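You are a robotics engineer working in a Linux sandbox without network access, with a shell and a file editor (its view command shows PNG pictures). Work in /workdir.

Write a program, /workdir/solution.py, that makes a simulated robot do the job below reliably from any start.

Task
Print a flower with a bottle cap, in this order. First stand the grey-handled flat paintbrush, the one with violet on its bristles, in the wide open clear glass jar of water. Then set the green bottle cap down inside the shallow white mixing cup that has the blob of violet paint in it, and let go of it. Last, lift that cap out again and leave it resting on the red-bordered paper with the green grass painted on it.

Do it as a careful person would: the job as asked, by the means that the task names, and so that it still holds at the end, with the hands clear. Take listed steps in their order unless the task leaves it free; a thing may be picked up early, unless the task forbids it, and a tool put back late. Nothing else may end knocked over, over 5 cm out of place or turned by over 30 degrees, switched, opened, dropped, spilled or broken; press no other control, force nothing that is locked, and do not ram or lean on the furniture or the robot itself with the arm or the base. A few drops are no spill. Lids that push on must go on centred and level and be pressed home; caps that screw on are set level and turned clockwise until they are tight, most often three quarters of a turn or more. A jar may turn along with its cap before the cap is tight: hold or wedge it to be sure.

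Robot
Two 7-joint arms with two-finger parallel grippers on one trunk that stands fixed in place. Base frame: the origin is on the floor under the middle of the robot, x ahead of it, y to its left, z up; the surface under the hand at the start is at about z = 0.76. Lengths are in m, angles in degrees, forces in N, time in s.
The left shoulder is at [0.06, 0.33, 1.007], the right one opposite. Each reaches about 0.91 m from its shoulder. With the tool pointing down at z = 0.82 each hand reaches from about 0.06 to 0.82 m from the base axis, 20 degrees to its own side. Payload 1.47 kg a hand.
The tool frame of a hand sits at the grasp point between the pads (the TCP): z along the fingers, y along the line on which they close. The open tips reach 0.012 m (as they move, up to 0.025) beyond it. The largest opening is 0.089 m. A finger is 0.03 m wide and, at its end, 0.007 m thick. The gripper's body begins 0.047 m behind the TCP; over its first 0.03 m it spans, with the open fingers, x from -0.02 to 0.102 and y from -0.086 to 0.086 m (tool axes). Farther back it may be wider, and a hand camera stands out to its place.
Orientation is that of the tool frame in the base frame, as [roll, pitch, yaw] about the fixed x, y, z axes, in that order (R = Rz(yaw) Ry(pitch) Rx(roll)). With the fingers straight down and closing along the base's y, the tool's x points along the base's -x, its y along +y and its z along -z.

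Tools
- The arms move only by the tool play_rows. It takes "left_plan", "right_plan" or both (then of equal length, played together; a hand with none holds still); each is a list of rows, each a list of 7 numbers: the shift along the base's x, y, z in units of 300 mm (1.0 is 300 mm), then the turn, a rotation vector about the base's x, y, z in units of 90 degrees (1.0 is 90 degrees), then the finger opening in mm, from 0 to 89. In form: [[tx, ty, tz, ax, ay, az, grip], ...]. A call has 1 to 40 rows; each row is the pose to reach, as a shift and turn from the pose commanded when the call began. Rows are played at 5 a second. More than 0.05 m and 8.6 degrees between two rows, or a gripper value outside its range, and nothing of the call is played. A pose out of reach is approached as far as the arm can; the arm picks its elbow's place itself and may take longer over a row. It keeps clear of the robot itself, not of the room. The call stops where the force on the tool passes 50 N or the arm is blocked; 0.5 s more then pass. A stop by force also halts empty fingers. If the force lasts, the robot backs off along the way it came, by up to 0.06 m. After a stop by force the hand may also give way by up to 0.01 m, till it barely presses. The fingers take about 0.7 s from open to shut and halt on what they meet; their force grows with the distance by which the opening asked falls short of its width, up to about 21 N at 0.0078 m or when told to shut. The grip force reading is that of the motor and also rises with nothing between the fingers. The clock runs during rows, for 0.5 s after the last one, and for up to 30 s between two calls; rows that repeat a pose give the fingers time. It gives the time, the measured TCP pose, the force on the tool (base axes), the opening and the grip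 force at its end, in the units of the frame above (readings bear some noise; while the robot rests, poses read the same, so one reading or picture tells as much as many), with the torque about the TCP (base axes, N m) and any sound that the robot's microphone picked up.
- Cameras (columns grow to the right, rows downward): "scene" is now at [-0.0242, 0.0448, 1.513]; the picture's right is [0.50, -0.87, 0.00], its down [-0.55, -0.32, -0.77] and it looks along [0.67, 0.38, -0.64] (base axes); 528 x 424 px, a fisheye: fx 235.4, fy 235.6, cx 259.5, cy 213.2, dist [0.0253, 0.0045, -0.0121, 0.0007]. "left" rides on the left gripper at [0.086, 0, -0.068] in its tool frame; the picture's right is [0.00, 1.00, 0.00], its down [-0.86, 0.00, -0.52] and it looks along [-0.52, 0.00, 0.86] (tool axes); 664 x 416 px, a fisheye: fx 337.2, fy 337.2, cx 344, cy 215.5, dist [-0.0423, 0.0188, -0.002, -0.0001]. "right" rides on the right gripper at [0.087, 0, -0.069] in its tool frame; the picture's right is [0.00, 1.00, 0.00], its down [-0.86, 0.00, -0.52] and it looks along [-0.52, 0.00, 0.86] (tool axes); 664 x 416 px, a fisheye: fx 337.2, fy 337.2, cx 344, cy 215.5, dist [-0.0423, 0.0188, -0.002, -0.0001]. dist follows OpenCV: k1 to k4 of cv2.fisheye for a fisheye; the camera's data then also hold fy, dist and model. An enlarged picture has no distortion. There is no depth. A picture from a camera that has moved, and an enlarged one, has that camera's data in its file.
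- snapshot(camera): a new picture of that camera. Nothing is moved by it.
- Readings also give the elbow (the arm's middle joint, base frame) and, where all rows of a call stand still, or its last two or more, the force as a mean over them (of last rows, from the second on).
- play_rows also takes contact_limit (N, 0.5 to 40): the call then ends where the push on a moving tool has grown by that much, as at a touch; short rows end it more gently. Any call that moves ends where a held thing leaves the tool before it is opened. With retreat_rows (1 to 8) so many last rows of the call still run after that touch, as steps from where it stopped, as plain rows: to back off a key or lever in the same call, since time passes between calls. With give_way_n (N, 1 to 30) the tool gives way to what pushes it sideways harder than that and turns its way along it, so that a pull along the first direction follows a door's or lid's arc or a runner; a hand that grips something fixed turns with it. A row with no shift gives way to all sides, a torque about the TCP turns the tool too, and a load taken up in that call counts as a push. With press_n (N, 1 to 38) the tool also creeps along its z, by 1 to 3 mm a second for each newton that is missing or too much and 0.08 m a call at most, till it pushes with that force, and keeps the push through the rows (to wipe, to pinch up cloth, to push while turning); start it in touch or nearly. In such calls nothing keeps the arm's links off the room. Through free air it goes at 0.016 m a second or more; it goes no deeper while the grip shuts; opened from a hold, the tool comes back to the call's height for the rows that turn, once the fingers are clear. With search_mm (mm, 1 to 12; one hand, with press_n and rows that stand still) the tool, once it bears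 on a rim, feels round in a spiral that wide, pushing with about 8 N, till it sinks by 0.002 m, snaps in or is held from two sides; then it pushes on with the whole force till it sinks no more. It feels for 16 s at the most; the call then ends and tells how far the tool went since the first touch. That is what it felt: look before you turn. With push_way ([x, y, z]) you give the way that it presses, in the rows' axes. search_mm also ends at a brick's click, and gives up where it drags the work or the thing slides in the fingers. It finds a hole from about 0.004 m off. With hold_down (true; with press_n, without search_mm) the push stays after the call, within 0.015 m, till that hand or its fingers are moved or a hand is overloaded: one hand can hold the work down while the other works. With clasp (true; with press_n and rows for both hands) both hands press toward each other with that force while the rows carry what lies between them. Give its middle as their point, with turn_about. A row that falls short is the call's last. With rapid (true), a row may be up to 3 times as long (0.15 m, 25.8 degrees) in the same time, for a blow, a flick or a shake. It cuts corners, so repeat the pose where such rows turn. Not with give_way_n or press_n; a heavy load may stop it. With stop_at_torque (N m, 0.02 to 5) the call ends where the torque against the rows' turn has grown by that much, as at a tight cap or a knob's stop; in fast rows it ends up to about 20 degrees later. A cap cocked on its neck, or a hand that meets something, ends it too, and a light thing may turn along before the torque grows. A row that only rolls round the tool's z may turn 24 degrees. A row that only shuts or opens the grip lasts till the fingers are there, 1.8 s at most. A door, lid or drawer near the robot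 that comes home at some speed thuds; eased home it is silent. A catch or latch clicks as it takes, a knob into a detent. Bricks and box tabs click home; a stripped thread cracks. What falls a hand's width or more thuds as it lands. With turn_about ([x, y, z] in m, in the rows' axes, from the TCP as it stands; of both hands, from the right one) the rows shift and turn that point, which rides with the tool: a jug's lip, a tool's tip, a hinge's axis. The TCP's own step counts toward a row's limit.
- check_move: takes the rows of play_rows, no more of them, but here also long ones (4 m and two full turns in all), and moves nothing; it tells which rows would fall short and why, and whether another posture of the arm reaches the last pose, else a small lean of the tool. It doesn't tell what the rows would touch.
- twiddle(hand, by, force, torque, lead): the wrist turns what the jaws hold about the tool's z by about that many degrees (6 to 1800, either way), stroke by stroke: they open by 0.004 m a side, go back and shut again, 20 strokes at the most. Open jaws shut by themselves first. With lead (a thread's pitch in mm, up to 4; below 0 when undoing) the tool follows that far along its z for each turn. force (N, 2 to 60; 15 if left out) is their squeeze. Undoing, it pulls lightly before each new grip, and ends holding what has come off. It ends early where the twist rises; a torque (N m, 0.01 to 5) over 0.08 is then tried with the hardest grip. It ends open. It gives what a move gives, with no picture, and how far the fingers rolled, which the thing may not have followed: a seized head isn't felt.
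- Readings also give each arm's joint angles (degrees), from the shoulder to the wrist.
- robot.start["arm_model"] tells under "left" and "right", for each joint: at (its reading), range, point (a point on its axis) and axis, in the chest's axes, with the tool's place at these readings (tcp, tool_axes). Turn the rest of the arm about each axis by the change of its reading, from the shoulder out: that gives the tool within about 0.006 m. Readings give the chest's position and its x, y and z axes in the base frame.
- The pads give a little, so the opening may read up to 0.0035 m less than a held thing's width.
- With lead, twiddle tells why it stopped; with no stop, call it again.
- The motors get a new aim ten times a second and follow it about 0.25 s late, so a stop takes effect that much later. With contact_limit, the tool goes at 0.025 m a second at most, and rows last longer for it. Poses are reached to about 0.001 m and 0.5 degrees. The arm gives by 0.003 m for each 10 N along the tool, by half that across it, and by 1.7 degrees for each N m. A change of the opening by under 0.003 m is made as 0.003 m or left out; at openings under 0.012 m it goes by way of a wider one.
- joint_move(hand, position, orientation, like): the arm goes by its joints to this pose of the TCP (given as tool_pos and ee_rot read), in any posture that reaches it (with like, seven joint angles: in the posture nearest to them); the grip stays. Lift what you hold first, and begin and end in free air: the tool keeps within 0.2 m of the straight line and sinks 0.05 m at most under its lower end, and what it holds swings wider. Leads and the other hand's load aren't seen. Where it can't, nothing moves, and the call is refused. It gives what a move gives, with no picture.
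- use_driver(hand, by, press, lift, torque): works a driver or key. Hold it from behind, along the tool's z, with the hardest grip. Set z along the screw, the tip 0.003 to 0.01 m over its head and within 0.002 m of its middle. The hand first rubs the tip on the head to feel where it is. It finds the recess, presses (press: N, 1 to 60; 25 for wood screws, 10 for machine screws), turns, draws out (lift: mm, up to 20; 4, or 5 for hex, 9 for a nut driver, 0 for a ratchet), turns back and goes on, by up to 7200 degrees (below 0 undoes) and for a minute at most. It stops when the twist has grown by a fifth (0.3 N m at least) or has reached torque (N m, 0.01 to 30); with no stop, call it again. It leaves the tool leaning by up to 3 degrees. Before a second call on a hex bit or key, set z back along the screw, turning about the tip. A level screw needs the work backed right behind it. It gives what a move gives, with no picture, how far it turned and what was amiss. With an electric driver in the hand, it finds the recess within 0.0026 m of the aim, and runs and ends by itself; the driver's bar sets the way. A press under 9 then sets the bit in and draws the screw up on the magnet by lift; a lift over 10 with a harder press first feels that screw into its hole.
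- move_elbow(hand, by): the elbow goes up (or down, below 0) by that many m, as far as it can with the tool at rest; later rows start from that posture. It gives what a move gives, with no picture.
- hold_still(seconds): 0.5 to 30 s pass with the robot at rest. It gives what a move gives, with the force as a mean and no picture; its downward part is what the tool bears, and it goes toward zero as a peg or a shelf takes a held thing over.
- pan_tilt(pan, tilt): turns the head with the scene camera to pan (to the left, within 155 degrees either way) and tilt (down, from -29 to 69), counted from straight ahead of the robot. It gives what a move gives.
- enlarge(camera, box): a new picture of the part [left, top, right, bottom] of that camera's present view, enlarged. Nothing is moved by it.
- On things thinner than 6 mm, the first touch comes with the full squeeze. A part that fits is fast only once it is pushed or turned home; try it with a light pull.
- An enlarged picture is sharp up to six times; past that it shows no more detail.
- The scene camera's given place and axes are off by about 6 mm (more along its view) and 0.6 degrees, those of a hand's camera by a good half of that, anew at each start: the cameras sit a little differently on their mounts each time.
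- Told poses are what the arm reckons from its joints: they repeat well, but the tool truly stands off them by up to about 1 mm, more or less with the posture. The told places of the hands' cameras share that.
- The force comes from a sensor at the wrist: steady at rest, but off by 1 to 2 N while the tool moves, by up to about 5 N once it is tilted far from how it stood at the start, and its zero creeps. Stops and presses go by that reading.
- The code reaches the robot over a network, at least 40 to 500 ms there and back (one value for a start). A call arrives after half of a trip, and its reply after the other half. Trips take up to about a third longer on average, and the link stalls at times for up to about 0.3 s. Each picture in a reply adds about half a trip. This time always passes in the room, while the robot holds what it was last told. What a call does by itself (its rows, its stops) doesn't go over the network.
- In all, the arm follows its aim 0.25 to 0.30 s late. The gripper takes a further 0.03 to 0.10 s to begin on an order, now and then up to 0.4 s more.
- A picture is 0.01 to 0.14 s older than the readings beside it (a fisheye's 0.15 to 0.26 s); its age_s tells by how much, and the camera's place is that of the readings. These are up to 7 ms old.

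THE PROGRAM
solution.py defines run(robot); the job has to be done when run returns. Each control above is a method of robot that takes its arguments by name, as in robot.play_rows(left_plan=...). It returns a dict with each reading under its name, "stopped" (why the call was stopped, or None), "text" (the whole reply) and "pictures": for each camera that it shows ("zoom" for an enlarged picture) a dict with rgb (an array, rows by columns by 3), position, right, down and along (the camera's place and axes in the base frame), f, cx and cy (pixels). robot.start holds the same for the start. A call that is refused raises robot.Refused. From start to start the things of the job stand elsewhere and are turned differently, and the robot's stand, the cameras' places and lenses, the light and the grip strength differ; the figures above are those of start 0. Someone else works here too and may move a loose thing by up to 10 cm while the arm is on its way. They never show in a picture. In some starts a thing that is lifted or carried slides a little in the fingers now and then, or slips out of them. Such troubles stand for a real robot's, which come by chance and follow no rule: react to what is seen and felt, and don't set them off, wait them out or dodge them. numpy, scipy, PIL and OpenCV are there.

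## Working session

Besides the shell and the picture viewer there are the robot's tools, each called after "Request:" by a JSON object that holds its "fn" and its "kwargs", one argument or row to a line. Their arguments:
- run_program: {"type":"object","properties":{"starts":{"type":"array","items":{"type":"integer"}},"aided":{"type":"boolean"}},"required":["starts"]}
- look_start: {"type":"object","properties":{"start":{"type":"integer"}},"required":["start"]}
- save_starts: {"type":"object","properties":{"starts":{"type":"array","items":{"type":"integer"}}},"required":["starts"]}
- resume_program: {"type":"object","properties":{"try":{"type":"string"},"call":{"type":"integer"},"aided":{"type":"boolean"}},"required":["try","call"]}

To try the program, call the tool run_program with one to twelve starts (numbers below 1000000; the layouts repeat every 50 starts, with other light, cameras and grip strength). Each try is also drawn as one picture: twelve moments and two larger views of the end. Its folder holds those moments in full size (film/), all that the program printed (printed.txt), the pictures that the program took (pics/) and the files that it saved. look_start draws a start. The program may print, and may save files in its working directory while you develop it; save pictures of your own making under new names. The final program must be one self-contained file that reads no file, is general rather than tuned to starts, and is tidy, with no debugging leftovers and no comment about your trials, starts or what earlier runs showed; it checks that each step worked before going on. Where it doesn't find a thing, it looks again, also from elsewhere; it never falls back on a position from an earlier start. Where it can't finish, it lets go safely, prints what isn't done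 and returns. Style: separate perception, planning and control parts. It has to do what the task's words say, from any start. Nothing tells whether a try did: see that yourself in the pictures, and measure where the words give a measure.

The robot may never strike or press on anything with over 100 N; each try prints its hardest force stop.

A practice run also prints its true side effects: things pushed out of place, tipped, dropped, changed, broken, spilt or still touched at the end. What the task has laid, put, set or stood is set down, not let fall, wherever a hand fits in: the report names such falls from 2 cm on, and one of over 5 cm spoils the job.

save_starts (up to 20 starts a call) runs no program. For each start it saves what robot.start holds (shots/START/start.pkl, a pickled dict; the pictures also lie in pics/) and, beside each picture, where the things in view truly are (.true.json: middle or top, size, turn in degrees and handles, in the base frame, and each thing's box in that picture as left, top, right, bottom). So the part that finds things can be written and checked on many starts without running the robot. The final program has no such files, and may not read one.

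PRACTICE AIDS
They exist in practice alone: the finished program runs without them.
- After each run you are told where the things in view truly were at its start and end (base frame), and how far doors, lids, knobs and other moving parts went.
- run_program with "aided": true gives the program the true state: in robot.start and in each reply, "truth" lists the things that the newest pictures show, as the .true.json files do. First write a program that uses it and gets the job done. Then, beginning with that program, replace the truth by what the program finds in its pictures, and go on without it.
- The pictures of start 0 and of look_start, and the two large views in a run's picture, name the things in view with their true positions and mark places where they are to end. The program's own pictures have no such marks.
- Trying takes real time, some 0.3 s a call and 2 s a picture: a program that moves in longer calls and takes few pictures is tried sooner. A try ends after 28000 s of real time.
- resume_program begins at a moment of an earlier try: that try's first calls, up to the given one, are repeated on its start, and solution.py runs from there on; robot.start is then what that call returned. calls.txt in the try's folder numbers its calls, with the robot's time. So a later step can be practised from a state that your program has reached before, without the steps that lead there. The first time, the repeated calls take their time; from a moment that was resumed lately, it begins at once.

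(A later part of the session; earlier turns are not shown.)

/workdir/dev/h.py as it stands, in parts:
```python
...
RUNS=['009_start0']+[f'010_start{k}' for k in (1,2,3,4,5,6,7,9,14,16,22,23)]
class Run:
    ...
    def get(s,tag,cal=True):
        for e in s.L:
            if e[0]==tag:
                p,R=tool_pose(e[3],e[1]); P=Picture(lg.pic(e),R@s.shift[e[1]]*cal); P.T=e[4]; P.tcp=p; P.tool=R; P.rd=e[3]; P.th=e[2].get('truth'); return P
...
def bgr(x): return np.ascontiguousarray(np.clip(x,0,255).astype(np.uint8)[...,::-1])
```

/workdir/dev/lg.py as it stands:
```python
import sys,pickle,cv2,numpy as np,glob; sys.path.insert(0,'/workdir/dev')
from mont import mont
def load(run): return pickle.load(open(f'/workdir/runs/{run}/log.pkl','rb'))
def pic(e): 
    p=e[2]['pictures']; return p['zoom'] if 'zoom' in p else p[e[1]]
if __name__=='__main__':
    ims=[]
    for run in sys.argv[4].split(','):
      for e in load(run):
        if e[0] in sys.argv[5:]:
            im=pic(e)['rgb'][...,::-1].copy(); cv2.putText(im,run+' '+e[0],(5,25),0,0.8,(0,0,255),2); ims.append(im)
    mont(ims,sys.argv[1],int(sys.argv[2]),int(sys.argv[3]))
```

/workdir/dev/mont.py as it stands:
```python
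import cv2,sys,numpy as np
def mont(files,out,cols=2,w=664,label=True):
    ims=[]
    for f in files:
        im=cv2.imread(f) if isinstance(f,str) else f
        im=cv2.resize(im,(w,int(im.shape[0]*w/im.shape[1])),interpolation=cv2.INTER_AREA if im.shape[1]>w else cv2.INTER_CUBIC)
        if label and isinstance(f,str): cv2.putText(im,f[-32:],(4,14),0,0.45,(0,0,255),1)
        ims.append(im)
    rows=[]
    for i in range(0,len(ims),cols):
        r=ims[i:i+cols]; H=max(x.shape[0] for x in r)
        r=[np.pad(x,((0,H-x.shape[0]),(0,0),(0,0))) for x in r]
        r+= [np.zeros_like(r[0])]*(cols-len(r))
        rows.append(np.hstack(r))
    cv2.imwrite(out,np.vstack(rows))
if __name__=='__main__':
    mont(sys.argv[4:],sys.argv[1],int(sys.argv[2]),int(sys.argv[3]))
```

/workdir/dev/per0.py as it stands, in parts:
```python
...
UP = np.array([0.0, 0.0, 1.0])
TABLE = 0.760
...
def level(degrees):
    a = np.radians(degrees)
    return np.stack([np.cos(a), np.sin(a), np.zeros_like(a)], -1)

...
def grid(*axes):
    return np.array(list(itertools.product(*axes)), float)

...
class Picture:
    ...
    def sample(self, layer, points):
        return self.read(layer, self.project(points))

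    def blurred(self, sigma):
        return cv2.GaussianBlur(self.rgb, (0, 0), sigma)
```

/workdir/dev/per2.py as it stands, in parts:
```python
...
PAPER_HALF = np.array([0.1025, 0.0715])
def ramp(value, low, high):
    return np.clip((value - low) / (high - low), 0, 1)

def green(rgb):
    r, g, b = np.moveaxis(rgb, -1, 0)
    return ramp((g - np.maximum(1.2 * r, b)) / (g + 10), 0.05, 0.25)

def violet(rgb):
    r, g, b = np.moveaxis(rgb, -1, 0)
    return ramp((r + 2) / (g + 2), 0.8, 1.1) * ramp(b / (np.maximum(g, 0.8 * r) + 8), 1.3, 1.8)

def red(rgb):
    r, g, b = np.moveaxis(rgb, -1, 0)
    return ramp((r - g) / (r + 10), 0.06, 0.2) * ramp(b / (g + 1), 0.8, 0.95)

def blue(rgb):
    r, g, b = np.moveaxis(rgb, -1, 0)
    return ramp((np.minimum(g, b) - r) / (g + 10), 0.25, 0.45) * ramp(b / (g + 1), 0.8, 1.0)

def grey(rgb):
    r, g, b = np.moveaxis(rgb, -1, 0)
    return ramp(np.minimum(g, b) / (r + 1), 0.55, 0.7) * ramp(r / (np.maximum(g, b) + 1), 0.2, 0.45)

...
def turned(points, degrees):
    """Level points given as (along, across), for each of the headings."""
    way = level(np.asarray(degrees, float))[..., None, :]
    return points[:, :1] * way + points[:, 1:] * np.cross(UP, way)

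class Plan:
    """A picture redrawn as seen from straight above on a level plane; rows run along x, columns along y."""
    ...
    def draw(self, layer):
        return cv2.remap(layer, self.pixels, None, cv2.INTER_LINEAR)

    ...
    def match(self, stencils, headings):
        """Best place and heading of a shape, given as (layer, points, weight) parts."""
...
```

```bash
cd /workdir; cat >> dev/per2.py <<'EOF'

def strip(start, end, across=(0.0,), step=0.002):
    return grid(np.arange(start, end + 1e-6, step), across)

def sight_brush(picture, centre, half, z):
    """The handle's end as it shows on a level plane, the heading from there to the bristles, and a score."""
    plan = Plan(picture, centre, z, half, 0.0015)
    around = cv2.medianBlur(np.uint8(plan.rgb), 13)
    handle = np.float32(ramp(np.abs(plan.rgb - around).max(2), 10, 45) * grey(plan.rgb))
    length = np.sort(picture.rgb[..., 0], None)
    stencils = [(cv2.dilate(handle, np.ones((2, 2))), np.float64(strip(0.003, 0.16)), 1.0),
                (handle, strip(0.0, 0.11, (-0.010, 0.010)), -1.0),
                (handle, strip(-0.02, -0.004), -0.15),
                (cv2.dilate(violet(plan.rgb), np.ones((3, 3))), strip(0.168, 0.188), 0.3)]
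    butt, heading, score = plan.match(stencils, np.arange(0, 360, 2.0))
    return butt, heading, score, plan, handle

def find_paper(picture, centre, half):
    plan = Plan(picture, centre, TABLE, half, 0.002)
    sides = [strip(-PAPER_HALF[0], PAPER_HALF[0], [-PAPER_HALF[1], PAPER_HALF[1]]),
             strip(-PAPER_HALF[1], PAPER_HALF[1], [-PAPER_HALF[0], PAPER_HALF[0]])[:, ::-1]]
    border = plan.draw(cv2.dilate(red(picture.blurred(0.7)), np.ones((3, 3))))
    return plan.match([(cv2.dilate(border, np.ones((2, 2))), np.vstack(sides), 1.0)], np.arange(0, 180, 2.0))+(plan,border)
EOF
cat > dev/t6.py <<'EOF'
from h import *
R=[Run(n) for n in RUNS]
BR='wide flat paintbrush'
ims=[]
for tag in ('brush1','brush2','sv1','sv2','sv1z'):
    for i,r in enumerate(R):
        P=r.get(tag); c=r.c(P,BR); d=level(np.float64(P.T[BR]['yaw'])); t0=time.time()
        if i%3: continue
        b,hd,s,pl,h=sight_brush(P,c,0.25 if tag[0]=='s' else 0.18,0.794)
        e=b-(c-d*0.0935)
        print(tag,r.name,round(s,2),round(e@d*1000,1),round(e@np.cross(UP,d)*1000,1),round(hd-P.T[BR]['yaw'],1),round(time.time()-t0,1))
        if i in(0,6): ims+= [bgr(pl.rgb),bgr(np.stack([h,violet(pl.rgb),h],-1)*255)]
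mont(ims,'/workdir/view/a.png',4,450)
ims=[]
for tag in ('capwide','paper','end','cup2'):
    for i,r in enumerate(R):
        P=r.get(tag)
        if P is None or i%2: continue
        c=r.c(P,'grass painting'); t0=time.time()
        b,hd,s,pl,h=find_paper(P,c,0.25)
        print(tag,r.name,round(s,2),((b-c)*1000).round(1),hd,P.T['grass painting'].get('yaw'),round(time.time()-t0,1))
        if i in(0,8): ims+= [bgr(pl.rgb),bgr(np.stack([h,green(pl.rgb),blue(pl.rgb)],-1)*255)]
mont(ims,'/workdir/view/b.png',4,450)
EOF
cd dev; python3 t6.py
```

```text
brush1 009_start0 1.12 2.7 -2.6 2.0 3.5
brush1 010_start3 1.08 0.1 -0.5 0.0 3.6
brush1 010_start6 1.11 0.7 -1.9 2.0 3.5
brush1 010_start14 1.08 2.2 0.5 1.0 3.3
brush1 010_start23 1.12 -2.6 -1.7 0.0 3.3
brush2 009_start0 1.06 16.1 -3.2 4.0 3.2
brush2 010_start3 0.94 1.7 3.4 0.0 3.3
brush2 010_start6 0.98 15.5 -1.9 4.0 3.4
brush2 010_start14 1.04 2.2 0.5 1.0 3.3
brush2 010_start23 0.99 7.5 -2.2 2.0 3.4
sv1 009_start0 0.45 -51.4 2.2 -4.0 4.5
sv1 010_start3 0.43 -80.4 0.9 -2.0 4.4
sv1 010_start6 0.43 122.6 -8.9 176.0 4.4
sv1 010_start14 0.76 -33.4 -3.5 -1.0 4.3
sv1 010_start23 0.95 -0.6 -1.4 0.0 4.3
sv2 009_start0 0.76 -65.9 8.9 -6.0 4.4
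sv2 010_start3 0.67 3.5 0.4 -2.0 4.4
sv2 010_start6 0.67 6.3 1.7 -2.0 4.5
sv2 010_start14 0.75 5.0 2.9 -1.0 4.6
sv2 010_start23 0.81 4.0 -4.3 -2.0 4.5
sv1z 009_start0 0.62 59.6 22.1 -48.0 4.4
sv1z 010_start3 0.74 67.2 12.4 -48.0 4.1
sv1z 010_start6 0.38 69.8 -214.7 130.0 4.1
sv1z 010_start14 0.42 208.3 -220.1 115.0 4.4
sv1z 010_start23 0.54 262.1 2.3 196.0 4.3
capwide 009_start0 0.42 [6. 4. 0.] 90.0 None 0.3
capwide 010_start2 0.44 [ 4. -0.  0.] 90.0 None 0.3
capwide 010_start4 0.26 [0. 0. 0.] 92.0 None 0.3
capwide 010_start9 0.19 [4. 6. 0.] 90.0 None 0.3
capwide 010_start16 0.21 [4. 2. 0.] 90.0 None 0.3
capwide 010_start23 0.13 [ 4. -0.  0.] 90.0 None 0.3
paper 009_start0 0.6 [4. 2. 0.] 90.0 None 0.3
paper 010_start2 0.6 [ 2. -0.  0.] 92.0 None 0.3
paper 010_start4 0.62 [0. 0. 0.] 90.0 None 0.3
paper 010_start9 0.56 [2. 4. 0.] 90.0 None 0.3
paper 010_start16 0.61 [2. 2. 0.] 90.0 None 0.3
paper 010_start23 0.55 [ 2. -0.  0.] 90.0 None 0.3
end 009_start0 0.79 [6. 2. 0.] 90.0 None 0.3
end 010_start2 0.87 [4. 2. 0.] 90.0 None 0.3
end 010_start4 0.83 [0. 0. 0.] 90.0 None 0.3
end 010_start9 0.76 [2. 4. 0.] 90.0 None 0.3
end 010_start16 0.78 [2. 2. 0.] 90.0 None 0.3
end 010_start23 0.71 [ 2. -0.  0.] 90.0 None 0.3
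cup2 009_start0 0.58 [4. 0. 0.] 90.0 None 0.3
cup2 010_start2 0.61 [ 2. -2.  0.] 90.0 None 0.3
cup2 010_start4 0.5 [-2. -4.  0.] 90.0 None 0.3
cup2 010_start9 0.51 [2. 2. 0.] 90.0 None 0.3
cup2 010_start16 0.48 [ 0. -0.  0.] 90.0 None 0.3
cup2 010_start23 0.43 [ 0. -2.  0.] 90.0 None 0.3
```

View /workdir/view/a.png

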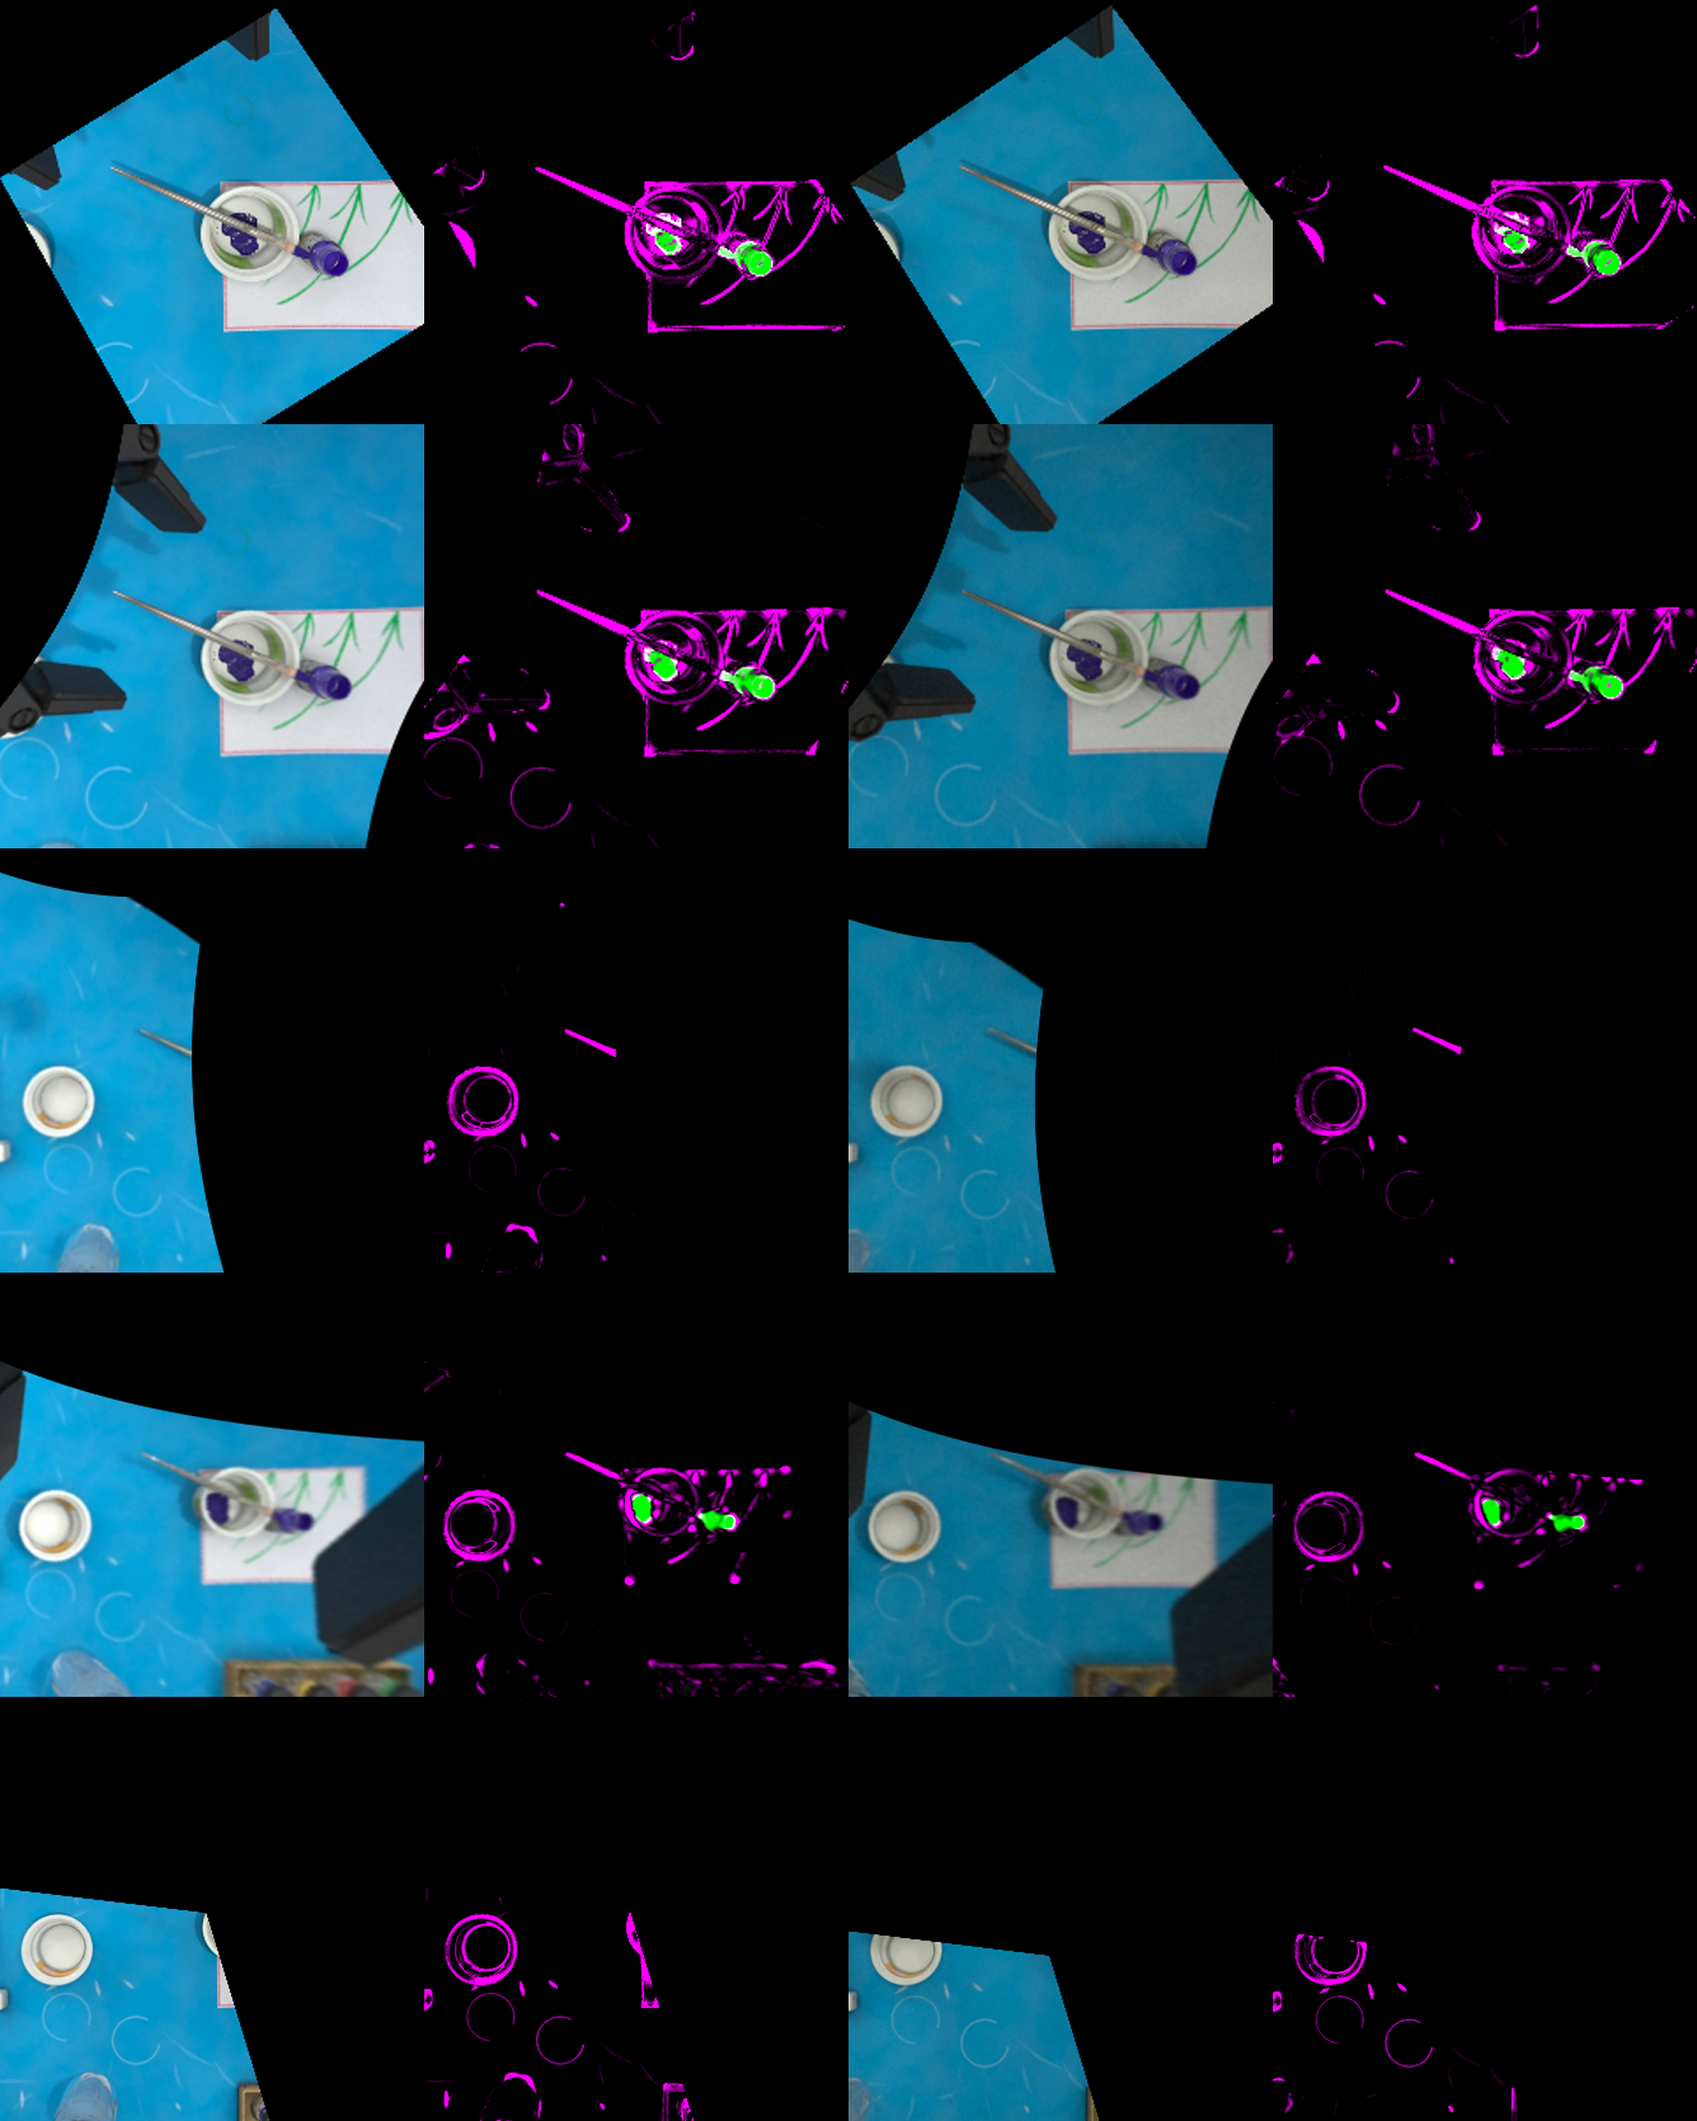

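View /workdir/view/b.png

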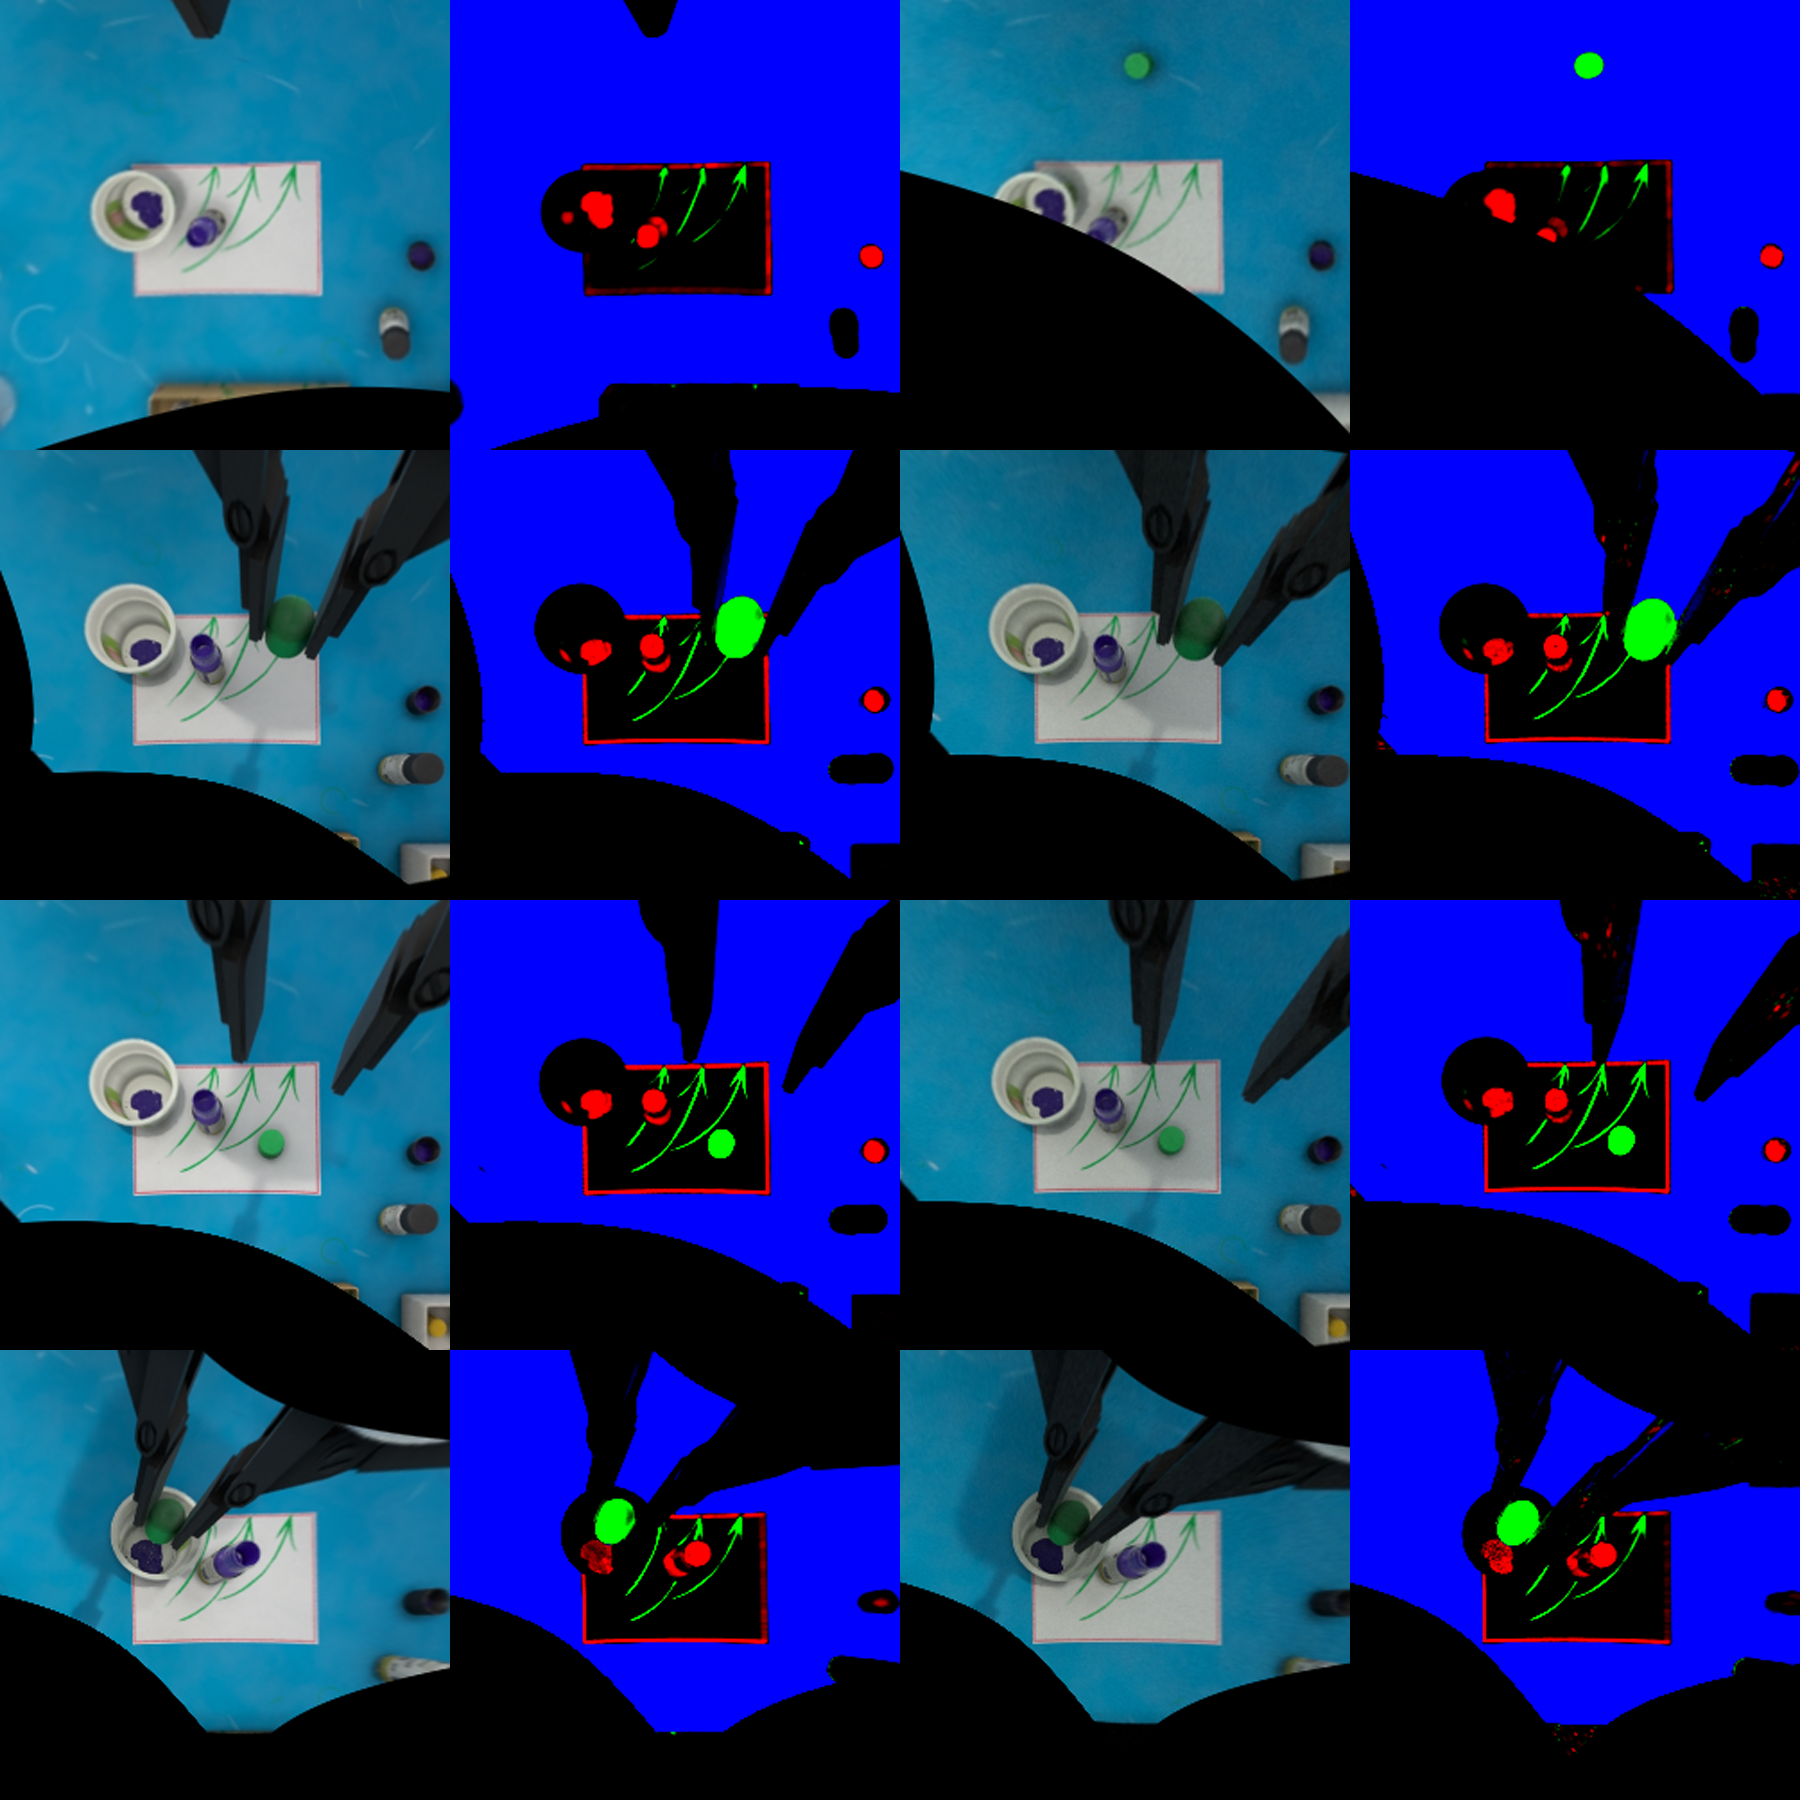

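```bash
cd /workdir; cat > dev/t7.py <<'EOF'
from h import *
BR='wide flat paintbrush'
ims=[]
for n in RUNS[::4]:
    r=Run(n)
    for tag in ('brush1','brush2'):
        P=r.get(tag); c=r.c(P,BR); yaw=np.float64(P.T[BR]['yaw'])
        G=grid(np.arange(-0.1135,0.1135,0.00015),np.arange(-0.012,0.012,0.00015)); pts=c+turned(G,yaw)
        im=bgr(P.sample(P.rgb,pts).reshape(-1,160,3).transpose(1,0,2))
        for s in np.arange(0,0.19,0.01): cv2.line(im,(int((s+0.02)/0.00015),0),(int((s+0.02)/0.00015),8),(0,0,255))
        for w in (-0.004,0,0.004): cv2.line(im,(0,int(80+w/0.00015)),(100,int(80+w/0.00015)),(0,0,255))
        ims.append(im)
print(P.T[BR])
cv2.imwrite('/workdir/view/a.png',np.vstack(ims))
EOF
cd dev; python3 t7.py
```

```text
Traceback (most recent call last):
  File "/workdir/dev/t7.py", line 9, in <module>
    im=bgr(P.sample(P.rgb,pts).reshape(-1,160,3).transpose(1,0,2))
           ~~~~~~~~~~~~~~~~~~~~~~~~~~~^^^^^^^^^^
ValueError: cannot reshape array of size 731262 into shape (160,3)
```

View /workdir/view/a.png

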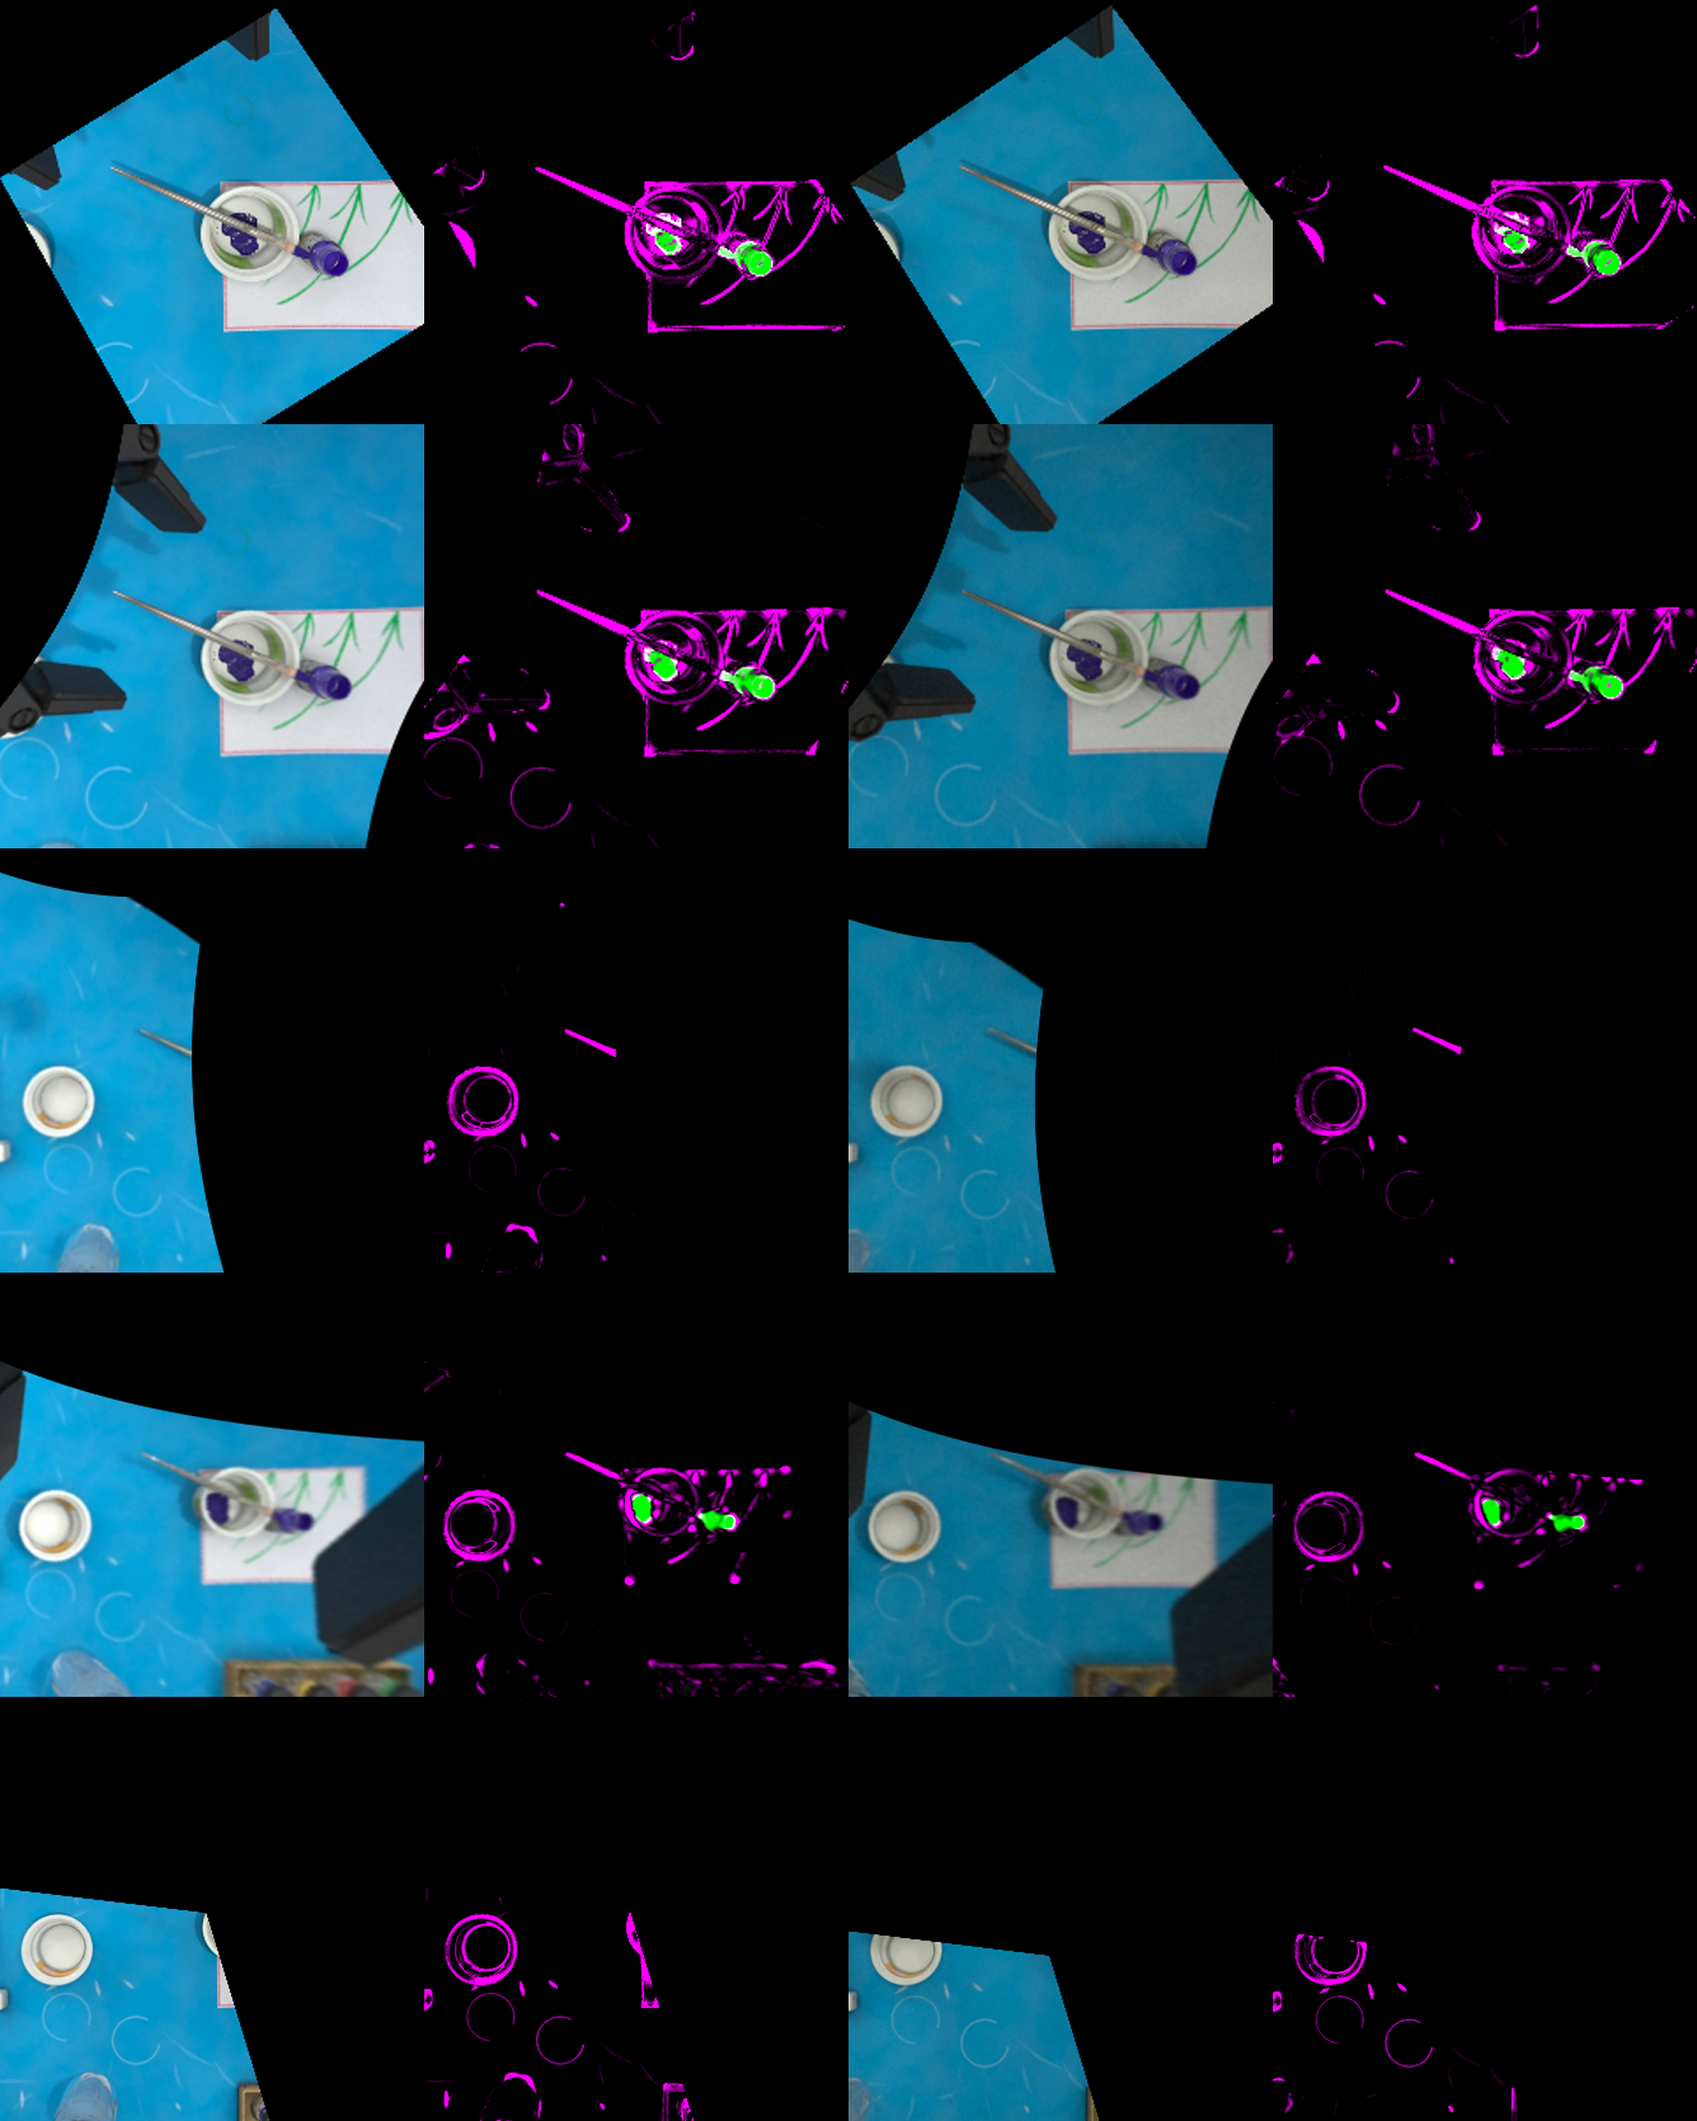

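```bash
cd /workdir/dev; sed -i 's/reshape(-1,160,3)/reshape(-1,161,3)/' t7.py; python3 t7.py && python3 -c "
import cv2; im=cv2.imread('/workdir/view/a.png'); cv2.imwrite('/workdir/view/c.png',im[:644])"
```

```text
{'name': 'wide flat paintbrush', 'centre': [0.513, -0.121, 0.794], 'size': [0.187, 0.009, 0.008], 'yaw': 66.0, 'tilt': 1, 'foot_top_z': [0.788, 0.8]}
```

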